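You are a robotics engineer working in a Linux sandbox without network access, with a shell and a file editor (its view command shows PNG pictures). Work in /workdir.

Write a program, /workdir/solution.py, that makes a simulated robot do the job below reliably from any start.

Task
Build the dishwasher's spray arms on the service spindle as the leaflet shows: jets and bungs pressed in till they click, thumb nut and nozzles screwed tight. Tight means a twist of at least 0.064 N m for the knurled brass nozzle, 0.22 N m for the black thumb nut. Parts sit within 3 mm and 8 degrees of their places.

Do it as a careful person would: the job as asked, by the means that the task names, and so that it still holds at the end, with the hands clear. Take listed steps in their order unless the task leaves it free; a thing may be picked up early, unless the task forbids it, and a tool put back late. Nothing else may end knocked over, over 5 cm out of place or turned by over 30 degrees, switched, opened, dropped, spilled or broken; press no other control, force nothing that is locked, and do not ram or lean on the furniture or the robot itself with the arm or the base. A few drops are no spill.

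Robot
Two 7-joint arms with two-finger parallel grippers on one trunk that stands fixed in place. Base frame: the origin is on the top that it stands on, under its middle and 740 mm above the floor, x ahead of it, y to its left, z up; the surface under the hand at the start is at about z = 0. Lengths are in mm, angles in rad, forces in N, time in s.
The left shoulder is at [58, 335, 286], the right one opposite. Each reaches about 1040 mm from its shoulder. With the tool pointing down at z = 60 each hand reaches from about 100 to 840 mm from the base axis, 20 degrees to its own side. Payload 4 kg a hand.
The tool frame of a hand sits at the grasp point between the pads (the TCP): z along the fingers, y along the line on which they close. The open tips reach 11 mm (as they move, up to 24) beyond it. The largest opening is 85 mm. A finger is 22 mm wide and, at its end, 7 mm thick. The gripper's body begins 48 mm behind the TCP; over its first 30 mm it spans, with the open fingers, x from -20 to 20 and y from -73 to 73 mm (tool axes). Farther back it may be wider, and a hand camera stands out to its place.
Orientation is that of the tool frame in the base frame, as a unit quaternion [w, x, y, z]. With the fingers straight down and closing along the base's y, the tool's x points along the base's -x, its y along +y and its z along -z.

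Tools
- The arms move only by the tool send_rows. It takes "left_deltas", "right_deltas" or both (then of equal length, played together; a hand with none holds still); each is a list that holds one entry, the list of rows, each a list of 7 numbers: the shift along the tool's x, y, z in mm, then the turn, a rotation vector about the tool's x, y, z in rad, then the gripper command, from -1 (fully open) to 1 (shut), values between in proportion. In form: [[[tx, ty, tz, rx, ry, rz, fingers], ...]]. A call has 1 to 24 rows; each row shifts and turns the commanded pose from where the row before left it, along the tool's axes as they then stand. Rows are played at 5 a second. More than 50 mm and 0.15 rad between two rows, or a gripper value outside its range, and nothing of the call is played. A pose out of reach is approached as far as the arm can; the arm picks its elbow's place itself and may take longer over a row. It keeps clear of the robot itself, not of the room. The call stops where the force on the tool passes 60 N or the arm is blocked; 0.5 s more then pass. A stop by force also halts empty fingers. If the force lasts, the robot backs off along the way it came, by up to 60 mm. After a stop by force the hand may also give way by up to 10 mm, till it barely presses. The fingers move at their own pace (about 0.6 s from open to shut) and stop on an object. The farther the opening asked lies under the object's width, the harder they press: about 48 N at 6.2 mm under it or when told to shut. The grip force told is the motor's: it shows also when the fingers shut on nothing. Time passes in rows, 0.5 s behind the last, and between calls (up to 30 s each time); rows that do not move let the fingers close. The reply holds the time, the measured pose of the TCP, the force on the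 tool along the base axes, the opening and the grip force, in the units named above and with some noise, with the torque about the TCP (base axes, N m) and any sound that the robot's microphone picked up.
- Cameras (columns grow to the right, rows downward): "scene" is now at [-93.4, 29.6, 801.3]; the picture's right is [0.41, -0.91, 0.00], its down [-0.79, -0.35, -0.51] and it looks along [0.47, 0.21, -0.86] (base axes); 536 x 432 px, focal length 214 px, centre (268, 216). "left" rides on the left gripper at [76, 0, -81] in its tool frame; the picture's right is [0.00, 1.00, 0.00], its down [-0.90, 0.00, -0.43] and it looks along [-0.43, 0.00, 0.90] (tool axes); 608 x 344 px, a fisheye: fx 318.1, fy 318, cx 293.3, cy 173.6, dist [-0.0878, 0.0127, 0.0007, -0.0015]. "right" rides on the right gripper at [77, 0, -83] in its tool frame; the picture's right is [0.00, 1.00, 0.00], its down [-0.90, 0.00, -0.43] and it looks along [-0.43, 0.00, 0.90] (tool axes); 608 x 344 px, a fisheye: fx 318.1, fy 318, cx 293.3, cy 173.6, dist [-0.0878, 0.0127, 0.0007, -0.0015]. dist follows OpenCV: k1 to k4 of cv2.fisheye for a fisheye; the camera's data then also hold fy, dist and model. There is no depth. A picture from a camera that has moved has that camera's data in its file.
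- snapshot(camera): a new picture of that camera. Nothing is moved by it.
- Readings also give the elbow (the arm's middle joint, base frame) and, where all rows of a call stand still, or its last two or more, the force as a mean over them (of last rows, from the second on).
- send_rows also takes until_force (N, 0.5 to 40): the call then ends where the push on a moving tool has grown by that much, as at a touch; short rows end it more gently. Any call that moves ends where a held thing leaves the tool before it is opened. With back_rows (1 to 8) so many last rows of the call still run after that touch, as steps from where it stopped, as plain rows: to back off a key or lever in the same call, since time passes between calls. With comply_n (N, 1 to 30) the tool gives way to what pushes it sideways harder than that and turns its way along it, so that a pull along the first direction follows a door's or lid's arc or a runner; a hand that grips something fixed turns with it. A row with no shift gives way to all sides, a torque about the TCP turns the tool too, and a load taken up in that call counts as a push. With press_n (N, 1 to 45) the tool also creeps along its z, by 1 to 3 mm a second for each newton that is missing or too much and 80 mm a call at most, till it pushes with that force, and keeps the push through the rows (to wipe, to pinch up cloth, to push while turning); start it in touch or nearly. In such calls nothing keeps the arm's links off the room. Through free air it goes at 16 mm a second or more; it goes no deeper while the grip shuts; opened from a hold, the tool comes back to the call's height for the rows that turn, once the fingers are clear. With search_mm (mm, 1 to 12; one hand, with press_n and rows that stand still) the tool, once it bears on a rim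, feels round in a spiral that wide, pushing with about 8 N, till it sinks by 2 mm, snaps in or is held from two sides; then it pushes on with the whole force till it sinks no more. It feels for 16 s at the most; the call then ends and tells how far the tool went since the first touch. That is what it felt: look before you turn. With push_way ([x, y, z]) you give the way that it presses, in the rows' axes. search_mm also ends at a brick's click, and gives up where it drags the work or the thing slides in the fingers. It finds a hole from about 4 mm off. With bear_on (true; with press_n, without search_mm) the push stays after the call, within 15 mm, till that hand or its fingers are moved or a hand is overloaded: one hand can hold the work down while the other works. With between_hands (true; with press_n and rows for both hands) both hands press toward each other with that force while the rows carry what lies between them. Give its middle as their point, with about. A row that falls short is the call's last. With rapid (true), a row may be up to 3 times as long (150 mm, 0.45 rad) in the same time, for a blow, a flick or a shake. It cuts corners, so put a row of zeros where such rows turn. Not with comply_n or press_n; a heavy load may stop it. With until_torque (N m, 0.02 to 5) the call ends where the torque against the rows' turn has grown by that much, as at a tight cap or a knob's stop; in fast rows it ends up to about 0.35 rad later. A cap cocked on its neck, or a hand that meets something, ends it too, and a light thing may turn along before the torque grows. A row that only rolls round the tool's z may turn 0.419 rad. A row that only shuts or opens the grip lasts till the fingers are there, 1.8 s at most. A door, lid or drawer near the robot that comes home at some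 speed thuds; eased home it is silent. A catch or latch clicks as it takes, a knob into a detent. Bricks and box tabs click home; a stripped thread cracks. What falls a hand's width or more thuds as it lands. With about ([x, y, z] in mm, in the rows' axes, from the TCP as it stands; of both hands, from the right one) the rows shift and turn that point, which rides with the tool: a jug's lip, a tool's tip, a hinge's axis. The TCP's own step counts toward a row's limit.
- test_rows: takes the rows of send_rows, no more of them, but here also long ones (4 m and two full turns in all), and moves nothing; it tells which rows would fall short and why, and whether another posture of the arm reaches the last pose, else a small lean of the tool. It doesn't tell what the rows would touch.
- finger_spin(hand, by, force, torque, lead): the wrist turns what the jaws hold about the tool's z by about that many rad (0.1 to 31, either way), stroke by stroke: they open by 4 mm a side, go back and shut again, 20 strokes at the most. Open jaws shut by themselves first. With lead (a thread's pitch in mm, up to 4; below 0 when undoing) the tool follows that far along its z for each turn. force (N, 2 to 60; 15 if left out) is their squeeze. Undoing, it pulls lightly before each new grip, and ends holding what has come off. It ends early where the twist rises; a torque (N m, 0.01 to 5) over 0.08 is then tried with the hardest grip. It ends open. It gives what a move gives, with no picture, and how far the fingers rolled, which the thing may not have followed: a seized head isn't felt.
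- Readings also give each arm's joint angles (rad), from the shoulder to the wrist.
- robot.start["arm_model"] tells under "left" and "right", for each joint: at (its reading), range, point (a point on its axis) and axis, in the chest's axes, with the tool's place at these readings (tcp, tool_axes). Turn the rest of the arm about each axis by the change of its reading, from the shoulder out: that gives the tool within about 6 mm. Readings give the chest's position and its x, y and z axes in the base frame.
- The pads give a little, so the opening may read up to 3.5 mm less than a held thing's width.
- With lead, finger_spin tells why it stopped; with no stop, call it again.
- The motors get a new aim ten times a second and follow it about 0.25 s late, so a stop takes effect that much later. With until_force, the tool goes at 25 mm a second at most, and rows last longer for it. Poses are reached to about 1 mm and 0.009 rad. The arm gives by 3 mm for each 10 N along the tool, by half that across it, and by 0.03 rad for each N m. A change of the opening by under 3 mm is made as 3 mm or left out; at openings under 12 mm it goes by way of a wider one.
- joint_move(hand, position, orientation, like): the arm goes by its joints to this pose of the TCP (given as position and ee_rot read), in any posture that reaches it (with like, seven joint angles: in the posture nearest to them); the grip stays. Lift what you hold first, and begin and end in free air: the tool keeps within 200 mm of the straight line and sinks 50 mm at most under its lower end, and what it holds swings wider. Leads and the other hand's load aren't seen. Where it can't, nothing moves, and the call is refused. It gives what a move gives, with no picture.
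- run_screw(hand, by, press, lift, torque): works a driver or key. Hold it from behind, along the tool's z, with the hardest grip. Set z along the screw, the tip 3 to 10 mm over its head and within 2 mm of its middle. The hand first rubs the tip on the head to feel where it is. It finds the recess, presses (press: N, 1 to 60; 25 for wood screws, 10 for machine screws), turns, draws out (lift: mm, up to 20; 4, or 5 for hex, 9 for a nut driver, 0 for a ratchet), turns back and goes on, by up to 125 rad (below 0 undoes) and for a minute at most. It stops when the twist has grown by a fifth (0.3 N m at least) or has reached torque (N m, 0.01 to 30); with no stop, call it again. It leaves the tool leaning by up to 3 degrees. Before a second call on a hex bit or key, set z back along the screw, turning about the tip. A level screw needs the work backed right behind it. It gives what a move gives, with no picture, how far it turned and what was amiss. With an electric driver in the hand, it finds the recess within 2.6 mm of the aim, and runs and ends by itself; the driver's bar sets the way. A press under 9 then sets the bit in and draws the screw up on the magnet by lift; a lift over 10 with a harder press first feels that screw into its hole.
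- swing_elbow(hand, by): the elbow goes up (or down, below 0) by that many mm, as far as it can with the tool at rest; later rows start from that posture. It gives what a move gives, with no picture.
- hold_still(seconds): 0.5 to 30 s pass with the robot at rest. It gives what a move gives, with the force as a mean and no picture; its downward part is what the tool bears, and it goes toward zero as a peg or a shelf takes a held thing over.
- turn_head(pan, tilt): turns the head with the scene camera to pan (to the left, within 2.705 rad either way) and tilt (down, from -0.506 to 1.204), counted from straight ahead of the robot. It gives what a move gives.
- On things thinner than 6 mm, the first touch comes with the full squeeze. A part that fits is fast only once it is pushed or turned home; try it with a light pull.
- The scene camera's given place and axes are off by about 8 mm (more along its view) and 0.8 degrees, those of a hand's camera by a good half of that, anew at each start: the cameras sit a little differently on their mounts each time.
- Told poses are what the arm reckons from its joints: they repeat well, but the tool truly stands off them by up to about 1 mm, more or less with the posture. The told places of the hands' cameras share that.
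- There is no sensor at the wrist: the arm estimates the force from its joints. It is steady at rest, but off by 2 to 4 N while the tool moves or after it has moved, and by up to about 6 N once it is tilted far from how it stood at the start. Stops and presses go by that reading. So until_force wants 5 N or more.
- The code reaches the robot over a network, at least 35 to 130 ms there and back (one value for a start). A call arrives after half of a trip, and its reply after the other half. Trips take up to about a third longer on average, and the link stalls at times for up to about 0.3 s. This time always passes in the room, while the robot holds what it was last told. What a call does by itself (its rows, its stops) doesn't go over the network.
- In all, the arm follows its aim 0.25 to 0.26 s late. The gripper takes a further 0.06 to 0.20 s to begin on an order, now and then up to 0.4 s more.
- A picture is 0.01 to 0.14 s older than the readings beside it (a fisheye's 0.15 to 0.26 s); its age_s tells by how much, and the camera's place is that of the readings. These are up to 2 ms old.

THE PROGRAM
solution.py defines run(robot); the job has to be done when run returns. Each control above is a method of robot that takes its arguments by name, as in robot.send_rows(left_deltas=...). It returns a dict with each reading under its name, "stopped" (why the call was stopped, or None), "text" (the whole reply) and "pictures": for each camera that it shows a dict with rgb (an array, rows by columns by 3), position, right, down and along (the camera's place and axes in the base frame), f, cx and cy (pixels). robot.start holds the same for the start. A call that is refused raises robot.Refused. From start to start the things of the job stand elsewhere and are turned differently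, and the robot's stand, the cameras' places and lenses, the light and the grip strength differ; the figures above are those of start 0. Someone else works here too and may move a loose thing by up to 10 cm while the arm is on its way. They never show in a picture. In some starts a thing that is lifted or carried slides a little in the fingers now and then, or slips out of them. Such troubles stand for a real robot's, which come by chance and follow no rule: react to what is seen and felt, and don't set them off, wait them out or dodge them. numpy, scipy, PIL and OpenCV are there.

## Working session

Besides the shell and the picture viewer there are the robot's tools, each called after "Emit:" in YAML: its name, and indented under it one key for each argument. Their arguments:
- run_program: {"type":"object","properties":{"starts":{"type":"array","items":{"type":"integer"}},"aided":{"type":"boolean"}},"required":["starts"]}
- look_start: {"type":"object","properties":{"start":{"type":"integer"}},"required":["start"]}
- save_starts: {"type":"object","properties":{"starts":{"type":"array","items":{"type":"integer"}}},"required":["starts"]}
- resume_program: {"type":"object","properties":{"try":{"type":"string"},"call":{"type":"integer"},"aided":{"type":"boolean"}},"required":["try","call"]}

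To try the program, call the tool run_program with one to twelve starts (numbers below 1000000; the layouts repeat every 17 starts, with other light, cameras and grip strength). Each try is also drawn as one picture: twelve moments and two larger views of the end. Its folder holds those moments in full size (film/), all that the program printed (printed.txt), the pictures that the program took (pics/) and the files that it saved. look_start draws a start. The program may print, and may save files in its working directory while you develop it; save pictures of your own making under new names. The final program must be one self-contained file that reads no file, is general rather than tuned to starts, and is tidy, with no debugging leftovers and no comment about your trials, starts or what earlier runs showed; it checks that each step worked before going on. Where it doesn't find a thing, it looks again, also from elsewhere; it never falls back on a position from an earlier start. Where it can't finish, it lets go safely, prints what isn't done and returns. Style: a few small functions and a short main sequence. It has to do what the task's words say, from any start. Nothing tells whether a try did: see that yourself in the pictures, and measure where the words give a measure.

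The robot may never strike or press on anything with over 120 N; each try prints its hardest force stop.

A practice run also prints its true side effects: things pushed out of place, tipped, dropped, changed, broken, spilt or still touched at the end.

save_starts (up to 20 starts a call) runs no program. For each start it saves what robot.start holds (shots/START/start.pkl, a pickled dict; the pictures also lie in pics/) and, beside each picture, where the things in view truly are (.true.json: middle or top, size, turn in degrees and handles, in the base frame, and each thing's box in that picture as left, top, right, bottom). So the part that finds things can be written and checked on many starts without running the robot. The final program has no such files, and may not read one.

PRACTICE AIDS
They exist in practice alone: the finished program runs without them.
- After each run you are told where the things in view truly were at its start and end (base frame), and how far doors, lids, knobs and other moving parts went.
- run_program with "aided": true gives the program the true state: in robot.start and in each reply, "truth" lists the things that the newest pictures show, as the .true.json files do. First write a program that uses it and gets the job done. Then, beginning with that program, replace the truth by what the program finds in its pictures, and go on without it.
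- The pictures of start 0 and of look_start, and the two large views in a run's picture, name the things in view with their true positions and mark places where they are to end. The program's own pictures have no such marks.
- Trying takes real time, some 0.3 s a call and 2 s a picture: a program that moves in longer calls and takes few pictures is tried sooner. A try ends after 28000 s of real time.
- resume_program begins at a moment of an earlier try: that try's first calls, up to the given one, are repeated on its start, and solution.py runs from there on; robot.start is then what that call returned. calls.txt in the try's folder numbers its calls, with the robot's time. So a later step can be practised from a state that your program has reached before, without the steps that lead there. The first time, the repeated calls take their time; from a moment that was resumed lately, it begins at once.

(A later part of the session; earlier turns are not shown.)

```bash
cd /workdir; for s in 21 23; do grep "HARNESS\|seek ->\|SETBACK" runs/035_start$s/log.txt | grep -v "slipped\|not to be found" | cut -c1-150 | sed 's/  */ /g'; echo; done
```

```text
 190.8 HARNESS drops bearing ring [353.2 73.4 137. ]
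 202.6 seek -> bearing ring [245.4 99.3 4.5] tilt 0 hd 127.9 score 0.94 TRUE err [ 1.4 -0.7 -0.5] tilt 0 yaw 40 (0.6s)
 257.8 HARNESS drops wash arm [299.5 117.3 164.4]
 308.2 seek -> wash arm [267.4 98.2 14.3] tilt 3 hd -35.5 score 0.88 TRUE err [ 0.4 0.2 -1.7] tilt 2 yaw -35 (3.6s)
 345.3 !! SETBACK the jet does not lie as it did
 359.4 seek -> jet [103.9 -32. 8. ] tilt 90 hd 116.6 score 0.93 TRUE err [-1.1 0. -0. ] tilt 90 yaw -153 (0.3s)
 384.4 HARNESS drops jet [325.4 76.2 152.3]
 402.5 seek -> jet [192.8 108.5 8. ] tilt 90 hd 167.8 score 0.91 TRUE err [-1.2 0.5 0. ] tilt 90 yaw -103 (0.4s)
 422.4 HARNESS drops jet [253. 93.6 82.9]
 442.0 seek -> jet [245.6 49.3 8. ] tilt 90 hd -122.0 score 0.91 TRUE err [-0.4 0.3 -0. ] tilt 90 yaw -32 (0.4s)
 468.1 HARNESS drops jet [348.6 81.1 176.6]
 494.4 seek -> jet [293.8 33.5 8. ] tilt 90 hd 43.6 score 0.85 TRUE err [-1.2 0.5 0. ] tilt 90 yaw -45 (0.4s)
 670.2 !! SETBACK the jet does not lie as it did
 749.2 seek -> jet [457.6 240.3 8. ] tilt 90 hd -179.8 score 0.89 TRUE err [-0.4 0.3 -0. ] tilt 90 yaw -90 (1.3s)
 974.9 HARNESS drops bung [389.3 223.9 99.3]
 996.4 seek -> bung [538.8 191.1 10.5] tilt 90 hd -155.1 score 0.86 TRUE err [-0.2 -0.9 -0.5] tilt 90 yaw 114 (0.4s)
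 1030.8 !! SETBACK the bung does not lie as it did
 1046.2 seek -> bung [427. 520.1 10.5] tilt 90 hd 23.8 score 0.86 TRUE err [-0. 1.1 -0.5] tilt 90 yaw 113 (0.4s)
 1065.9 HARNESS drops bung [357.9 308. 66.5]
 1087.4 seek -> bung [292.6 255.1 9.7] tilt 71 hd -53.1 score 0.86 TRUE err [-0.4 0.1 -0.3] tilt 60 yaw 158 (0.4s)
 1275.0 HARNESS drops spacer sleeve [ 486.5 -127.9 60.5]
 1291.1 seek -> spacer sleeve [513.8 -64.3 12.5] tilt 90 hd -51.3 score 0.77 TRUE err [-0.2 -0.3 -0.5] tilt 90 yaw 39 (0.6s)
 1360.1 HARNESS drops rinse arm [383.8 53.8 148.2]
 1372.7 seek -> rinse arm [290.3 31.6 37.3] tilt 20 hd -15.5 score 0.83 TRUE err [-1.7 0.6 -1.7] tilt 161 yaw -15 (1.3s)
 1424.1 HARNESS drops thumb nut [358.1 31.4 151.9]
 1524.0 seek -> thumb nut [ 239.4 -150.7 9. ] tilt 0 hd 151.1 score 0.87 TRUE err [-0.6 0.3 -0. ] tilt 0 yaw 7 (5.2s)
 1785.4 HARNESS drops nozzle [415.2 119. 129.3]
 1805.6 seek -> nozzle [499.5 118.2 9.4] tilt 90 hd 130.4 score 0.85 TRUE err [186.5 152.2 -0.6] tilt 90 yaw -137 (0.5s)
 1855.9 HARNESS drops nozzle [432.9 59.2 152.7]
 1935.9 seek -> nozzle [565.3 380.8 9.4] tilt 90 hd -89.9 score 0.97 TRUE err [ 0.3 -1.2 -0.6] tilt 90 yaw 1 (2.0s)
 1945.7 !! SETBACK the nozzle does not lie as it did
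 1960.5 seek -> nozzle [564.8 382.6 9.4] tilt 90 hd 90.4 score 0.88 TRUE err [-0.2 0.6 -0.6] tilt 90 yaw 1 (0.9s)
 1992.9 seek -> nozzle [562.4 385.8 9.4] tilt 90 hd 87.8 score 0.91 TRUE err [0.4 0.8 0.4] tilt 90 yaw -3 (1.1s)
 2038.0 !! SETBACK the nozzle does not go down
 2072.2 seek -> nozzle [562. 386.5 9.4] tilt 90 hd 88.5 score 0.89 TRUE err [-0. 0.5 0.4] tilt 90 yaw -2 (0.8s)
 2122.4 !! SETBACK the nozzle does not go down
 2122.4 HARNESS skips nozzle the nozzle does not go down
 2158.8 seek -> nozzle [562.3 385.3 9.4] tilt 90 hd 89.2 score 0.91 TRUE err [0.3 0.3 0.4] tilt 90 yaw -1 (0.9s)
 2201.6 !! SETBACK the nozzle does not go down
 2232.4 seek -> nozzle [563.2 385.7 9.4] tilt 90 hd 89.0 score 0.92 TRUE err [0.2 0.7 0.4] tilt 90 yaw -1 (1.0s)
 2275.3 !! SETBACK the nozzle does not go down
 2306.7 seek -> nozzle [563.1 385. 9.4] tilt 90 hd 89.9 score 0.92 TRUE err [0.1 0. 0.4] tilt 90 yaw -1 (0.9s)
 2338.4 seek -> nozzle [529.8 285.9 9.4] tilt 90 hd 168.2 score 0.71 TRUE err [-0.2 0.9 -0.6] tilt 90 yaw -102 (0.8s)
 2418.7 !! SETBACK the nozzle does not go down
 2449.2 seek -> nozzle [479.1 401.2 9.3] tilt 90 hd -150.1 score 0.83 TRUE err [0.1 0.2 0.3] tilt 90 yaw 120 (0.7s)
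 2497.6 !! SETBACK the nozzle does not go down
 2528.6 seek -> nozzle [478.5 401.6 9.4] tilt 90 hd -150.4 score 0.82 TRUE err [-0.5 0.6 0.4] tilt 90 yaw 120 (0.7s)
 2576.4 !! SETBACK the nozzle does not go down
 2576.4 HARNESS skips nozzle the nozzle does not go down

 229.3 HARNESS drops bearing ring [315.5 637. 148.6]
 271.7 seek -> bearing ring [108.5 694.6 4.4] tilt 0 hd -78.3 score 0.92 TRUE err [ 0.5 -0.4 -0.6] tilt 0 yaw -174 (2.0s)
 326.1 HARNESS drops wash arm [240.3 625.4 121.4]
 346.1 seek -> wash arm [196.3 706.8 10.9] tilt 0 hd -70.1 score 0.83 TRUE err [ 0.3 -0.2 -0.1] tilt 0 yaw 110 (1.2s)
 400.2 HARNESS drops jet [399.4 458.2 143.1]
 416.8 seek -> jet [447.7 323.9 8. ] tilt 90 hd 101.9 score 0.95 TRUE err [ 0.7 0.9 -0. ] tilt 90 yaw -168 (0.4s)
 434.3 HARNESS drops jet [242.1 568.5 114. ]
 457.5 seek -> jet [273.7 644.8 8. ] tilt 90 hd -171.6 score 0.86 TRUE err [-0.3 -0.2 0. ] tilt 90 yaw -84 (0.4s)
 466.5 !! SETBACK the jet does not lie as it did
 624.8 seek -> jet [109.4 242. 8. ] tilt 90 hd 148.7 score 0.88 TRUE err [-0.6 0. -0. ] tilt 90 yaw 58 (2.7s)
 648.8 HARNESS drops jet [401. 557.9 176.5]
 738.5 seek -> jet [ 75.3 446.8 8. ] tilt 90 hd 86.5 score 0.90 TRUE err [ 0.3 -1.2 -0. ] tilt 90 yaw -3 (1.6s)
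 864.0 !! SETBACK the jet does not lie as it did
 1851.2 !! SETBACK the jet does not lie as it did
 1866.3 seek -> jet [212.5 706. 8. ] tilt 90 hd -149.7 score 0.85 TRUE err [ 0.5 -1. -0. ] tilt 90 yaw 120 (0.6s)
 1995.2 !! SETBACK the bung does not lie as it did
 2057.4 seek -> bung [ 27.7 974.6 10.5] tilt 90 hd -125.6 score 0.87 TRUE err [-0.3 -1.4 -0.5] tilt 90 yaw 142 (1.8s)
 2065.4 !! SETBACK the bung does not lie as it did
 2810.8 HARNESS drops bung [345.8 475.3 158.2]
 2839.9 seek -> bung [233.1 455.7 10.5] tilt 90 hd -96.4 score 0.89 TRUE err [ 0.1 -1.3 -0.5] tilt 90 yaw 172 (0.4s)
 2860.2 HARNESS drops bung [267.9 476.9 157. ]
 2882.0 seek -> bung [208.8 493.6 10.5] tilt 90 hd 154.0 score 0.72 TRUE err [-0.2 0.6 0.5] tilt 60 yaw 94 (0.7s)
 2959.8 HARNESS drops spacer sleeve [399.5 656.8 137.8]
 2974.1 seek -> spacer sleeve [439. 693.1 12.5] tilt 90 hd -74.9 score 0.72 TRUE err [ 0. -0.9 0.5] tilt 90 yaw 13 (0.4s)
 3011.1 !! SETBACK the spacer sleeve does not lie as it did
 3024.1 seek -> spacer sleeve [204.6 738.7 12.5] tilt 90 hd -90.9 score 0.76 TRUE err [ 0.6 -1.3 -0.5] tilt 90 yaw 0 (0.6s)
 3076.0 HARNESS drops rinse arm [362.8 529.1 135.3]
 3093.6 seek -> rinse arm [420.3 592.5 13.5] tilt 90 hd -89.4 score 0.76 TRUE err [ -6.7 48.5 -28.5] tilt 102 yaw -36 (1.0s)
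 3102.0 !! SETBACK something is in the hand's way
 3107.1 !! SETBACK something is in the hand's way
 3112.2 !! SETBACK something is in the hand's way
 3117.5 !! SETBACK the rinse arm does not lie as it did
 3143.4 seek -> rinse arm [432.3 539.7 13.9] tilt 14 hd -47.6 score 0.76 TRUE err [-1.7 0.7 -0.1] tilt 174 yaw -49 (1.1s)
 3155.8 !! SETBACK the rinse arm does not lie as it did
 3155.8 HARNESS skips rinse arm the rinse arm does not lie as it did
 3174.6 HARNESS drops thumb nut [401.6 553.9 118.9]
 3351.8 seek -> thumb nut [382.7 547.1 25. ] tilt 90 hd 174.0 score 0.57 TRUE err [ 0.7 -1.9 -0. ] tilt 90 yaw 126 (4.9s)
 3359.2 !! SETBACK the thumb nut does not lie as it did
 3534.7 seek -> thumb nut [381.5 548.5 25. ] tilt 90 hd -100.9 score 0.56 TRUE err [-0.5 -0.5 -0. ] tilt 90 yaw 126 (5.0s)
 3548.5 !! SETBACK the fingers do not get round the thumb nut
 3724.3 seek -> thumb nut [372.9 560. 17. ] tilt 0 hd -130.1 score 0.68 TRUE err [ 0.9 -1. -8. ] tilt 90 yaw 120 (4.7s)
 3724.3 !! SETBACK no hand gets at the thumb nut
 3744.6 seek -> thumb nut [371.4 559. 17. ] tilt 0 hd 76.3 score 0.73 TRUE err [-0.6 -2. -8. ] tilt 90 yaw 120 (0.6s)
 3744.6 !! SETBACK no hand gets at the thumb nut
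 3958.1 seek -> thumb nut [370.6 559.3 17. ] tilt 0 hd 83.7 score 0.54 TRUE err [-1.4 -1.7 -8. ] tilt 90 yaw 120 (5.0s)
 3958.1 !! SETBACK no hand gets at the thumb nut
 3958.1 HARNESS skips thumb nut no hand gets at the thumb nut
 3972.5 !! SETBACK the nozzle does not lie as it did
 3986.2 seek -> nozzle [208.9 984.7 9.3] tilt 90 hd -1.3 score 0.82 TRUE err [-0.1 -0.3 -0.7] tilt 90 yaw 90 (0.5s)
 4013.2 HARNESS drops nozzle [375.2 733.3 125.1]
 4033.4 seek -> nozzle [382.9 673.2 17.4] tilt 90 hd -178.5 score 0.88 TRUE err [ 0.9 0.2 -0.6] tilt 90 yaw -87 (0.4s)
 4068.3 seek -> nozzle [441.3 917.8 9.4] tilt 90 hd -20.9 score 0.85 TRUE err [ 0.3 -0.2 -0.6] tilt 90 yaw -110 (0.5s)
 4119.1 !! SETBACK the nozzle is not on its thread
 4136.6 seek -> nozzle [471.1 683.9 9.3] tilt 90 hd -146.4 score 0.74 TRUE err [ 0.1 -0.1 -0.7] tilt 90 yaw 122 (0.4s)
 4167.9 !! SETBACK the nozzle does not lie as it did
 4187.4 seek -> nozzle [202.3 737.6 9.3] tilt 90 hd 106.6 score 0.88 TRUE err [ 0.3 -0.4 0.3] tilt 90 yaw -164 (0.5s)
 4227.2 !! SETBACK the nozzle is not on its thread
 4227.2 HARNESS skips nozzle the nozzle is not on its thread
 4309.5 !! SETBACK the nozzle is not on its thread
 4323.6 seek -> nozzle [159. 702.7 9.4] tilt 90 hd 75.5 score 0.88 TRUE err [-0. -0.3 -0.6] tilt 90 yaw -16 (0.5s)
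 4364.6 !! SETBACK the nozzle is not on its thread
 4384.7 seek -> nozzle [172.2 539. 9.4] tilt 90 hd -67.4 score 0.90 TRUE err [ 1.2 0. -0.6] tilt 90 yaw 22 (0.5s)
 4427.5 !! SETBACK the nozzle is not on its thread
 4486.4 seek -> nozzle [503.5 617.9 12.5] tilt 0 hd 172.7 score 0.72 TRUE err [ 0.5 -0.1 0.5] tilt 32 yaw -110 (1.6s)
 4521.4 !! SETBACK the nozzle is not on its thread
 4564.4 seek -> nozzle [229.4 607.8 9.4] tilt 90 hd 7.2 score 0.76 TRUE err [ 1.4 -0.2 -1.6] tilt 133 yaw -3 (0.8s)
 4574.3 !! SETBACK the nozzle does not lie as it did
 4605.2 seek -> nozzle [229.5 607.5 9.4] tilt 90 hd 2.0 score 0.71 TRUE err [ 1.5 -0.5 -1.6] tilt 133 yaw -3 (0.9s)
 4653.7 !! SETBACK the nozzle is not on its thread
 4653.7 HARNESS skips nozzle the nozzle is not on its thread
```

```bash
cd /workdir; ls; wc -l src/*; ls -d */ | head -50
```

```text
__pycache__
ba0.py
build.sh
core.py
core2.py
core3.py
dev.py
drop.py
ex1.py
kin0.py
lg.sh
lib0.py
meas.py
mk.sh
mkd.sh
mont.py
mv.py
off.py
ov.py
pics
runs
shots
sol.py
solution.py
src
st.py
start0
tmp
vis0.py
vw.py
  122 src/a_geom.py
  221 src/b_arm.py
  115 src/b_kinds.py
  120 src/c_scene.py
  177 src/d_vision.py
  175 src/e_find.py
  210 src/f_plan.py
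  173 src/g_look.py
  308 src/h_steps.py
 1621 total
__pycache__/
pics/
runs/
shots/
src/
start0/
tmp/
```

```bash
cd /workdir; cat src/a_geom.py src/b_arm.py src/b_kinds.py src/c_scene.py
```

```text
"""Builds the dishwasher's spray arm set on the service spindle.

Lengths are in mm, angles in degrees unless they belong to joints, poses are 4 x 4 matrices.
A part's own frame has its origin in the middle of its lower end and z along its axis.
"""
import re
import time
from contextlib import suppress
from dataclasses import dataclass, replace
from functools import lru_cache, partial
from itertools import islice, product

import cv2
import numpy as np
from scipy import ndimage
from scipy.spatial.transform import Rotation

UP = np.array([0.0, 0.0, 1.0])


class Setback(Exception):
    """A step did not work out; it may be tried again."""


class Refusal(Setback):
    """The robot did not take an order."""


class Misplaced(Setback):
    """A part that was let go does not sit where it should."""


# ---------------------------------------------------------------- poses and solids

def shift(x=0.0, y=0.0, z=0.0):
    pose = np.eye(4)
    pose[:3, 3] = x, y, z
    return pose


def turn(axis, degrees):
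    pose = np.eye(4)
    i, j = {"x": (1, 2), "y": (2, 0), "z": (0, 1)}[axis]
    c, s = np.cos(np.radians(degrees)), np.sin(np.radians(degrees))
    pose[i, i], pose[i, j], pose[j, i], pose[j, j] = c, -s, s, c
    return pose


def frame(position, rotation):
    pose = np.eye(4)
    pose[:3, :3], pose[:3, 3] = rotation, position
    return pose


def apply(pose, points):
    return np.asarray(points, float) @ np.swapaxes(pose[..., :3, :3], -1, -2) + (
        pose[..., None, :3, 3] if pose.ndim > 2 else pose[:3, 3])


def unit(vector):
    return vector / (np.linalg.norm(vector, axis=-1, keepdims=True) + 1e-12)


def heading(vector):
    return np.degrees(np.arctan2(vector[1], vector[0]))


def angle(a, b):
    return np.degrees(np.arccos(np.clip(unit(a) @ unit(b), -1, 1)))


def circle(radius, count):
    a = np.linspace(0, 2 * np.pi, count, endpoint=False)
    return radius * np.column_stack([np.cos(a), np.sin(a), 0 * a])


inv = np.linalg.inv
DOWN = turn("y", 180)
CAMERA_AHEAD = turn("x", 180)


def box(x, y, z):
    """A solid is (pose of its middle, half sizes, radius by which it is rounded about z)."""
    return shift(*np.mean([x, y, z], 1)), np.abs(np.diff([x, y, z]).ravel()) / 2, 0.0


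def rod(radius, z):
    return shift(z=np.mean(z)), np.array([0, 0, (z[1] - z[0]) / 2]), radius


def placed(pose, solids):
    return [(pose @ middle, half, radius) for middle, half, radius in solids]


def clearance(balls, solids):
    """The least gap between balls (rows of x, y, z, radius) and solids, told up to 30 mm."""
    balls = balls.reshape(-1, 4)
    low, high = (balls[:, :3] - balls[:, 3:]).min(0), (balls[:, :3] + balls[:, 3:]).max(0)
    least = 30.0
    for middle, half, radius in solids:
        span = np.abs(middle[:3, :3]) @ (half + [radius, radius, 0]) + least
        if (middle[:3, 3] + span < low).any() or (middle[:3, 3] - span > high).any():
            continue
        d = np.abs((balls[:, :3] - middle[:3, 3]) @ middle[:3, :3]) - half
        side = np.hypot(*np.maximum(d[:, :2], 0).T) + np.minimum(d[:, :2].max(1), 0) - radius
        gap = np.hypot(np.maximum(side, 0), np.maximum(d[:, 2], 0)) + np.minimum(np.maximum(side, d[:, 2]), 0)
        least = min(least, (gap - balls[:, 3]).min())
    return least


def fill(x, y, z, radius):
    """Balls that fill a box."""
    steps = [np.linspace(a + radius, b - radius, int(np.ceil((b - a - 2 * radius) / (1.5 * radius))) + 1)
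             if b - a > 2 * radius else [(a + b) / 2] for a, b in (x, y, z)]
    return np.array([[*p, radius] for p in product(*steps)])


def carried(poses, balls):
    points = apply(np.asarray(poses), balls[:, :3])
    return np.concatenate([points, np.broadcast_to(balls[:, 3:], points[..., :1].shape)], -1)


# ---------------------------------------------------------------- the arms

PAD = 11.0          # half the width of a finger
FULL = 85.0         # the widest opening
EFFORT = np.array([1, 1, 1, 1, 1.5, 1.5, 0.5])
HAND = np.vstack([fill((-20, 20), (-44, 44), (-95, -46), 8), fill((-58, -30), (-20, 20), (-118, -76), 7),
                  fill((40, 100), (-16, 16), (-122, -77), 8), fill((-52, 85), (-52, 52), (-185, -130), 24),
                  [[0, 0, -122, 42], [0, 0, -200, 48], [0, 0, -250, 48]]])


def reach(opening):
    """How far the finger tips stand beyond the TCP."""
    return np.sqrt(57 ** 2 - (opening / 2 - 6) ** 2) - 32.8


@lru_cache(None)
def hand_balls(opening):
    """The hand as balls in the tool's frame."""
    y, z = opening / 2, reach(opening)
    link = [fill((-19, 19), (b - 16, b), (c - 8, c + 8), 8)
            for b, c in np.linspace((y + 30, z - 46), (67 + opening / 11, -64), 5)]
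    finger = np.vstack([fill((-PAD, PAD), (y, y + 7), (z - 10, z), 1.75),
                        fill((-PAD, PAD), (y, y + 13.5), (z - 35, z - 7), 3.4),
                        fill((-16, 16), (y, y + 24), (z - 56, z - 33), 6), *link])
    return np.vstack([finger, finger * [1, -1, 1, 1], HAND])


class Arm:
    """One arm: its kinematics, its readings and its moves."""

    def __init__(self, robot, side):
        self.robot, self.side = robot, side
        model = robot.start["arm_model"][side]
        points = np.array(model["point"]) + robot.start["chest position"]
        self.low, self.high = np.array(model["range"]).T
        self.shoulder = np.array([*points[0, :2], points[1, 2]])
        self.upper, self.fore = np.linalg.norm(points[[3, 5]] - points[[1, 3]], axis=1)
        self.hand = np.linalg.norm(np.add(model["tcp"], robot.start["chest position"]) - points[5])
        self.sign, along = np.ones(7), [UP, points[3] - points[1], points[5] - points[3], points[6] - points[5]]
        self.sign[::2] = np.sign(np.sum(np.array(model["axis"])[::2] * along, 1))
        self.lens = np.eye(4)
        self.rest = np.array([240, 700 * np.sign(self.shoulder[1]), 340])
        self.load = self.grip = self.held = self.origin = None
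        self.clicks, self.aside = 0, np.zeros(3)
        self.read(robot.start)
        self.asked = FULL

    def read(self, reply):
        self.reply = reply
        w, x, y, z = reply[self.side + "_ee_rot"]
        self.pose = frame(reply[self.side + "_position"], Rotation.from_quat([x, y, z, w]).as_matrix())
        self.joints = np.array(reply[self.side + "_joint angles"])
        self.force = np.array(reply[self.side + "_force"])
        self.opening, self.squeeze = reply[self.side + "_opening"], reply[self.side + "_grasp_force"]
        self.clicks += len(re.findall("heard:.*(snap|click)", reply.get("text", "")))
        empty = self.opening < 4 or self.squeeze < 3
        if self.load and (empty or self.opening < self.held - 3):
            thing, self.held = self.load, self.opening
            if empty:
                self.unload().gone = True
            raise Setback(f"the {thing.kind.name} slipped")
        return reply

    def do(self, control, **arguments):
        try:
            return self.read(getattr(self.robot, control)(**arguments))
        except self.robot.Refused as refusal:
            raise Refusal(str(refusal)) from refusal

    def unload(self):
        thing, self.load = self.load, None
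        thing.pose = self.pose @ inv(self.grip)
        return thing

    @property
    def parked(self):
        return abs(self.pose[1, 3] - self.rest[1]) < 20 and self.pose[2, 3] > self.rest[2] - 20

    def forward(self, joints):
        """Elbow, wrist and tool pose for rows of joint angles."""
        q = np.atleast_2d(joints) * self.sign
        upper = Rotation.from_euler("ZYZ", q[:, :3])
        fore = upper * Rotation.from_euler("Y", q[:, 3:4])
        tool = fore * Rotation.from_euler("ZYZ", q[:, 4:] + [0, 0, np.pi])
        elbow = self.shoulder + upper.apply(UP) * self.upper
        wrist = elbow + fore.apply(UP) * self.fore
        poses = np.tile(np.eye(4), (len(q), 1, 1))
        poses[:, :3, :3], poses[:, :3, 3] = tool.as_matrix(), wrist + tool.apply(UP) * self.hand
        return elbow, wrist, poses

    def postures(self, pose):
        """Joint angles for a tool pose, one row per elbow swivel and branch, and what each costs."""
        line = pose[:3, 3] - pose[:3, 2] * self.hand - self.shoulder
        far = np.linalg.norm(line)
        if not self.upper - self.fore + 1 < far < self.upper + self.fore - 12:
            return None
        swivel = np.radians(np.arange(-60, 61, 12.0))
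        along = (self.upper ** 2 - self.fore ** 2 + far ** 2) / (2 * far)
        side = unit(np.cross(UP, line))
        out = np.outer(np.cos(swivel), np.cross(line / far, side)) + np.outer(np.sin(swivel), side)
        elbow = line / far * along + out * np.sqrt(self.upper ** 2 - along ** 2)
        z, fore = unit(elbow), unit(line - elbow)
        y = unit(np.cross(z, fore))
        bend = np.arccos(np.sum(z * fore, 1))
        first = zyz(np.stack([np.cross(y, z), y, z], 2))
        last = zyz(np.stack([np.cross(y, fore), y, fore], 1) @ pose[:3, :3] * [-1, -1, 1])
        q = np.vstack([np.column_stack([a, bend, b]) for a in first for b in last]) * self.sign
        q = (q + np.pi) % (2 * np.pi) - np.pi
        room = np.minimum(q - self.low, self.high - q).min(1)
        cost = (np.tile(swivel, 4) ** 2 + 0.15 * q[:, 2] ** 2 + 0.1 * q[:, 4] ** 2
                + 8 * np.maximum(0.3 - room, 0) + 6 * np.maximum(0.35 - np.abs(q[:, 5]), 0))
        return q, np.where(room > 0.06, cost, np.inf)

    def posture(self, poses, start, gap=None):
        """The best joint angles at the first of some poses, such that the others follow smoothly."""
        found = [self.postures(pose) for pose in poses]
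        if any(f is None for f in found):
            return None, np.inf
        q = np.array([f[0] for f in found])
        cost = np.max([f[1] for f in found], 0) + 0.35 * (np.abs(q[0] - start) * EFFORT).max(1)
        if len(poses) > 1:
            cost[np.abs(np.diff(q, axis=0)).max((0, 2)) > 0.7] = np.inf
        for best in np.argsort(cost)[:6]:
            if np.isfinite(cost[best]) and (gap is None or gap(self.link_balls(q[:, best])) > 8):
                return q[0, best], cost[best]
        return None, np.inf

    def raised(self, joints, height):
        """The nearest posture with the tool higher by so much."""
        found = self.postures(shift(z=height) @ self.forward(joints)[2][0])
        if found is None:
            return joints
        far = np.abs(found[0] - joints).max(1) + np.isinf(found[1]) * 9
        return found[0][far.argmin()] if far.min() < 1.2 else joints

    def link_balls(self, joints):
        elbow, wrist, _ = self.forward(joints)
        points = np.concatenate([np.linspace((self.shoulder + elbow) / 2, elbow, 5), np.linspace(elbow, wrist, 7)])
        return np.concatenate([points, np.full(points[..., :1].shape, 52.0)], -1)

    def solids(self):
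        """This arm as it stands, as an obstacle for the other."""
        elbow, wrist, poses = self.forward(self.joints)
        ends = [self.shoulder, elbow[0], wrist[0], poses[0, :3, 3]]
        return [(frame(a, Rotation.align_vectors([b - a], [UP])[0].as_matrix()) @ middle, half, radius)
                for a, b, wide in zip(ends, ends[1:], (70, 70, 105))
                for middle, half, radius in [rod(wide, (-50, np.linalg.norm(b - a) + 50))]]

    def send(self, rows, **options):
        fingers = 1 - 2 * self.asked / FULL
        rows = [[*map(float, row), float(fingers)] for row in rows]
        return self.do("send_rows", **{self.side + "_deltas": [rows]}, **options)

    def rows_to(self, pose, step):
        way = inv(self.pose) @ pose
        spin = Rotation.from_matrix(way[:3, :3]).as_rotvec()
        n = int(np.ceil(max(np.linalg.norm(way[:3, 3]) / step, np.linalg.norm(spin) / 0.12, 1)))
        return [[*Rotation.from_rotvec(-spin * i / n).apply(way[:3, 3] / n), *spin / n] for i in range(n)]

    def glide(self, pose, step=30, **options):
        """Goes straight to a pose; tells whether it got there."""
        rows = self.rows_to(pose, step)
        for i in range(0, len(rows), 24):
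            if self.send(rows[i:i + 24], **options)["stopped"]:
                return False
        return np.linalg.norm(self.pose[:3, 3] - pose[:3, 3]) < 2.5

    def nudge(self, way, step=10, **options):
        """Shifts the tool by a vector in the base frame."""
        return self.glide(shift(*way) @ self.pose, step, **options)

    def lower(self, pose):
        """Lets the tool down till it bears on something; tells how far above a pose that is."""
        for _ in range(4):
            height = self.pose[2, 3]
            if self.glide(pose, 4, until_force=8) or height - self.pose[2, 3] < 1:
                break
        return self.pose[2, 3] - pose[2, 3]

    def press(self, force, rows=None, **options):
        """Pushes straight down."""
        rows = np.zeros((3, 6)) if rows is None else rows
        return self.send(rows, press_n=force, push_way=(-self.pose[2, :3]).tolist(), **options)

    def fingers(self, opening):
        self.asked = float(np.clip(opening, 0, FULL))
        self.send(np.zeros((1, 6)))

    def close_on(self, width, least):
        """Shuts the fingers no harder than carrying needs: a hard squeeze would fling a round part that slips."""
        for opening in np.arange(width - 2.5, least - 4, -3.2):
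            self.fingers(opening)
            if self.squeeze > 10:
                return least < self.opening < width + 3
        return False

    def swing(self, start, end, pose=None, splits=4):
        """Follows the straight line between two sets of joint angles, in pieces that keep close to it."""
        line = self.forward(np.linspace(start, end, 9))[2]
        points, pose = line[:, :3, 3], line[-1] if pose is None else pose
        bulge = np.linalg.norm(points - np.linspace(points[0], points[-1], 9), axis=1).max()
        if not splits or bulge < 130 and points[:, 2].min() > points[[0, -1], 2].min() - 30:
            x, y, z, w = Rotation.from_matrix(pose[:3, :3]).as_quat().tolist()
            with suppress(Refusal):
                if self.do("joint_move", hand=self.side, position=pose[:3, 3].tolist(),
                           orientation=[w, x, y, z], like=end.tolist())["stopped"]:
                    raise Setback(f"the {self.side} arm is held up")
                return
        if not splits:
            raise Setback(f"the {self.side} arm finds no way")
        self.swing(start, (start + end) / 2, None, splits - 1)
        self.swing((start + end) / 2, end, pose, splits - 1)


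def zyz(m):
    """Both sets of z-y-z Euler angles of rotation matrices."""
    a = np.column_stack([np.arctan2(m[:, 1, 2], m[:, 0, 2]), np.arccos(np.clip(m[:, 2, 2], -1, 1)),
                         np.arctan2(m[:, 2, 1], -m[:, 2, 0])])
    return a, a * [1, -1, 1] + [np.pi, 0, np.pi]




# ---------------------------------------------------------------- the things of the job

@dataclass(eq=False)
class Kind:
    """A shape: convex pieces for the cameras, solids for the planner."""
    name: str
    colour: str
    pieces: list
    solids: list
    round: bool
    hold: float = 0     # how far above its foot the finger tips take it

    def __post_init__(self):
        corners = np.vstack(self.pieces)
        low, high = corners.min(0), corners.max(0)
        self.size, self.middle = high - low, (low + high) / 2
        _, self.width, self.height = self.size
        self.balls = fill(*zip(low, high), min(high - low) / 2)
        self.span = np.linalg.norm(high - low) / 2


@dataclass(eq=False)
class Thing:
    kind: Kind
    pose: np.ndarray
    loose: bool = True
    views: tuple = ()   # the pictures taken since it came to lie here
    score: float = 1    # how clearly they showed it
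    gone: bool = False  # it has to be looked for
    sure: bool = False  # it was looked for, and found where it had been

    @property
    def middle(self):
        return apply(self.pose, self.kind.middle)

    @property
    def solids(self):
        return placed(self.pose, self.kind.solids)

    def inside(self, point):
        """How far within a flat thing's outline a point lies."""
        return (self.kind.size / 2 - np.abs(apply(inv(self.pose), point)))[:2].min()


def turned(name, colour, hold, *pieces):
    """A round part; each piece is a list of (height, radius)."""
    corners = [np.vstack([circle(r, 24) + UP * z for z, r in piece]) for piece in pieces]
    solids = [rod(max(r for _, r in piece), (piece[0][0], piece[-1][0])) for piece in pieces]
    return Kind(name, colour, corners, solids, True, hold)


def slab(name, colour, height, *quarter, hold=0):
    """A flat thing, from the corners of a quarter of its outline."""
    corners = np.array([(x * i, y * j, z) for x, y in quarter for i, j, z in product((1, -1), (1, -1), (0, height))], float)
    return Kind(name, colour, [corners], [box(*zip(corners.min(0), corners.max(0)))], False, hold)


RING = turned("bearing ring", "white", 1.5, [(0, 17), (9, 17)])
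SLEEVE = turned("spacer sleeve", "white", 12, [(0, 12.5), (30, 12.5)])
NUT = turned("thumb nut", "black", 4, [(0, 17), (18, 17)])
JET = turned("jet", "blue", 9.5, [(0, 3), (1.5, 4.4), (8, 4.4)], [(8, 8), (19.3, 8), (23.4, 6)])
BUNG = turned("bung", "red", 10.5, [(0, 5), (1.5, 6.4), (9, 6.4)], [(9, 10.5), (22, 10.5)])
NOZZLE = turned("nozzle", "brass", 9, [(0, 2.6), (1.2, 3.8), (7, 3.8)], [(7, 9.4), (19.5, 9.4), (25, 4)])
WASH_ARM = slab("wash arm", "grey", 22, (0, 20.5), (157, 14), (162, 10), hold=4)
RINSE_ARM = slab("rinse arm", "grey", 14, (0, 13.5), (96, 9.8), (100, 6), hold=1.5)
JET_HOLES = (45, -45, 80, -80, 113, -113)     # along the wash arm; each is ringed in blue
BIG_BLOCK = slab("big block", "wood", 14, (87.5, 41.5))
SMALL_BLOCK = slab("small block", "wood", 14, (42, 18))

PLATE = slab("stand", "grey", 8, (67.5, 162))
PLATE.pieces[0][:, 2] *= 0.8    # its bevelled edge shows a little below its top
SPINDLE = shift(-17.5)    # the spindle's foot in the plate's frame
PLATE.solids += placed(SPINDLE, [
    rod(22, (0, 20)), rod(15.5, (0, 28)), rod(6, (0, 118)), box((61, 73), (-18.5, 18.5), (0, 89)),
    *[s for j in (1, -1) for s in (box((61, 73), (j * 11.5, j * 18.5), (0, 100)),
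                                   box((-16, 16), (j * 124, j * 154), (0, 37)),
                                   box((-23, 23), (j * 124, j * 136), (0, 51)))]])


@dataclass
class Seat:
    """A part's place on the spindle, with the heights that its foot passes on the way there."""
    kind: Kind
    rim: float          # it meets the spindle or its hole
    rest: float         # it sinks no farther by itself
    home: float         # it is pressed or screwed home
    x: float = 0
    y: float = 0
    heading: float = 0
    lead: float = 0     # of its thread
    twist: float = 0    # N m to tighten it with, well above what counts as tight
    part: Thing = None
    clicks: int = 0     # how many had been heard before the part came
    turned: float = 0   # rad
    slides: int = 0

    def lowest(self, grip):
        """How low the part's foot gets while it is held."""
        return max(self.rest, self.rim + SKIM - grip.free_foot) if self.x or self.y else self.rest

    def pose(self, stand, height):
        return stand.pose @ SPINDLE @ shift(self.x, self.y, height) @ turn("z", self.heading)


def leaflet():
    return [Seat(RING, 118, 28, 28),
            Seat(WASH_ARM, 118, 37, 37, heading=90),
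            *[Seat(JET, 59, 52, 51, y=y) for y in JET_HOLES],
            *[Seat(BUNG, 59, 56, 50, y=y) for y in (146, -146)],
            Seat(SLEEVE, 118, 59, 59),
            Seat(RINSE_ARM, 118, 89, 89),
            Seat(NUT, 118, 112, 103, lead=1.5, twist=0.4),
            *[Seat(NOZZLE, 103, 99, 96, x=x, lead=1, twist=0.15) for x in (83, -83)]]


# ---------------------------------------------------------------- the room to move in

CELL = 8.0
CORNER = np.array([-140.0, -900.0, 0.0])
FLOOR = CORNER + CELL * np.stack(np.meshgrid(np.arange(130), np.arange(255), [0], indexing="ij"), -1)[:, :, 0]
TALLEST = 275       # nothing on the bench is taller than the leaflet
ROBOT = placed(shift(), [rod(75, (0, 900))]) + [s for y in (330, -330) for s in placed(shift(60, y), [rod(62, (0, 345))])]
ROUGH = np.vstack([fill((-22, 22), (-72, 72), (-90, 24), 22), fill((-60, 102), (-24, 24), (-126, -74), 24),
                   HAND[HAND[:, 3] > 20]])


def bulk(arm):
    """The hand and its load, roughly, as balls in the tool's frame."""
    return ROUGH if arm.load is None else np.vstack([ROUGH, carried(inv(arm.grip), arm.load.kind.balls)])


class Scene:
    """Known things as solids, and all else that stands on the bench as a field of distances."""

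    def __init__(self, arms):
        self.arms, self.ready, self.things, self.lost, self.stand = arms, [], [], [], None
        self.margin, self.setbacks, self.dice = CELL / 2, 0, np.random.default_rng(0)
        self.set_clutter(np.full(FLOOR.shape[:2], TALLEST))

    def set_clutter(self, heights):
        self.heights = heights
        self.room = ndimage.distance_transform_edt(np.arange(0, TALLEST + 110, CELL) >= heights[..., None], CELL)

    @property
    def clicks(self):
        return sum(arm.clicks for arm in self.arms)

    def whim(self):
        """A random amount that grows with the setbacks of a step, so that it is not tried the same way again."""
        return self.dice.uniform(0, max(self.setbacks - 1, 0))

    @property
    def fixtures(self):
        """What stands up from the stand."""
        return [s for thing in self.things if thing.kind.hold and not thing.loose for s in thing.solids] + (
            self.stand.solids[1:] if self.stand else [])

    def gap(self, balls, skip=None, more=()):
        balls = balls.reshape(-1, 4)
        room = ndimage.map_coordinates(self.room, (balls[:, :3] - CORNER).T / CELL, order=1, mode="nearest")
        solids = [s for thing in self.things if thing is not skip for s in thing.solids]
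        return min((np.minimum(room - self.margin, balls[:, 2]) - balls[:, 3]).min(),
                   clearance(balls, [*solids, *ROBOT, *more]))

    def path_gap(self, arm, path):
        """The least gap of arm, hand and load along straight lines between sets of joint angles."""
        q = np.vstack([np.linspace(a, b, int(np.abs(b - a).max() / 0.08) + 2) for a, b in zip(path, path[1:])])
        balls = np.vstack([carried(arm.forward(q)[2], bulk(arm)).reshape(-1, 4), arm.link_balls(q).reshape(-1, 4)])
        return self.gap(balls, arm.load, [s for other in self.arms if other is not arm for s in other.solids()])

    def leeway(self, arm, top):
        """How far under a pose a load can be carried in free air: what is carried low does not fall far."""
        need = min(22, self.gap(carried(top, bulk(arm)), arm.load) - 1)
        for depth in range(0, 250, 10):
            balls = carried(shift(z=-depth - 10) @ top, bulk(arm))
            if self.gap(balls, arm.load) < need or (balls[:, 2] - balls[:, 3]).min() < 40:
                return depth
        return 0

    def paths(self, arm, start, goal):
        """Ways from one set of joint angles to another; with a load, the low ones come first."""
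        if arm.load:
            vias = np.linspace(start, goal, 5)[1:-1]
            lifts = [260 - pose[2, 3] - self.leeway(arm, shift(z=260 - pose[2, 3]) @ pose) for pose in arm.forward(vias)[2]]
            for more in sorted(product((0, 30, 70), repeat=3), key=sum):
                yield [start, *map(arm.raised, vias, np.add(lifts, more)), goal]
        yield [start, goal]
        for height in (80, 160, 260):
            yield [start, arm.raised((start + goal) / 2, height), goal]
            yield [start, arm.raised(start, height), arm.raised(goal, height), goal]
        for spread in np.linspace(0.2, 0.9, 150):
            via = np.clip((start + goal) / 2 + self.dice.normal(0, spread, 7), arm.low + 0.2, arm.high - 0.2)
            yield [start, arm.raised(start, 160), via, arm.raised(goal, 160), goal]

    def route(self, arm, goal):
        need = min(22 if arm.load is None else 16, *(self.path_gap(arm, [q, q]) - 3 for q in (arm.joints, goal)))
        best, widest = None, 3
        for path in self.paths(arm, arm.joints, goal):
            gap = self.path_gap(arm, path)
            if gap > need:
                return path
            if gap > widest:
                best, widest = path, gap
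        if best is None:
            raise Setback(f"no free way for the {arm.side} arm")
        return best

    def travel(self, arm, pose, joints):
        """Takes the tool through free air to a pose."""
        path = self.route(arm, joints)
        for a, b in zip(path, path[1:]):
            arm.swing(a, b, pose if b is joints else None)

    def visit(self, arm, poses):
        """Goes to the handiest of some poses; tells whether there was one."""
        others = [s for other in self.arms if other is not arm for s in other.solids()]
        gap = partial(self.gap, skip=arm.load, more=others)
        plans = [(*arm.posture([pose], arm.joints, gap), pose) for pose in poses if gap(carried(pose, ROUGH)) > 15]
        joints, cost, pose = min(plans, key=lambda plan: plan[1] + self.whim(), default=(None, np.inf, None))
        if joints is not None:
            self.travel(arm, pose, joints)
        return joints is not None

    def use(self, arm):
        """Makes room for one arm."""
        for other in self.arms:
            if other is not arm:
                self.park(other)

    def park(self, arm):
        if not arm.parked:
            if not self.visit(arm, [shift(*arm.rest) @ turn("z", a) @ CAMERA_AHEAD for a in range(0, 360, 30)]):
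                raise Setback(f"the {arm.side} arm cannot draw back")
```

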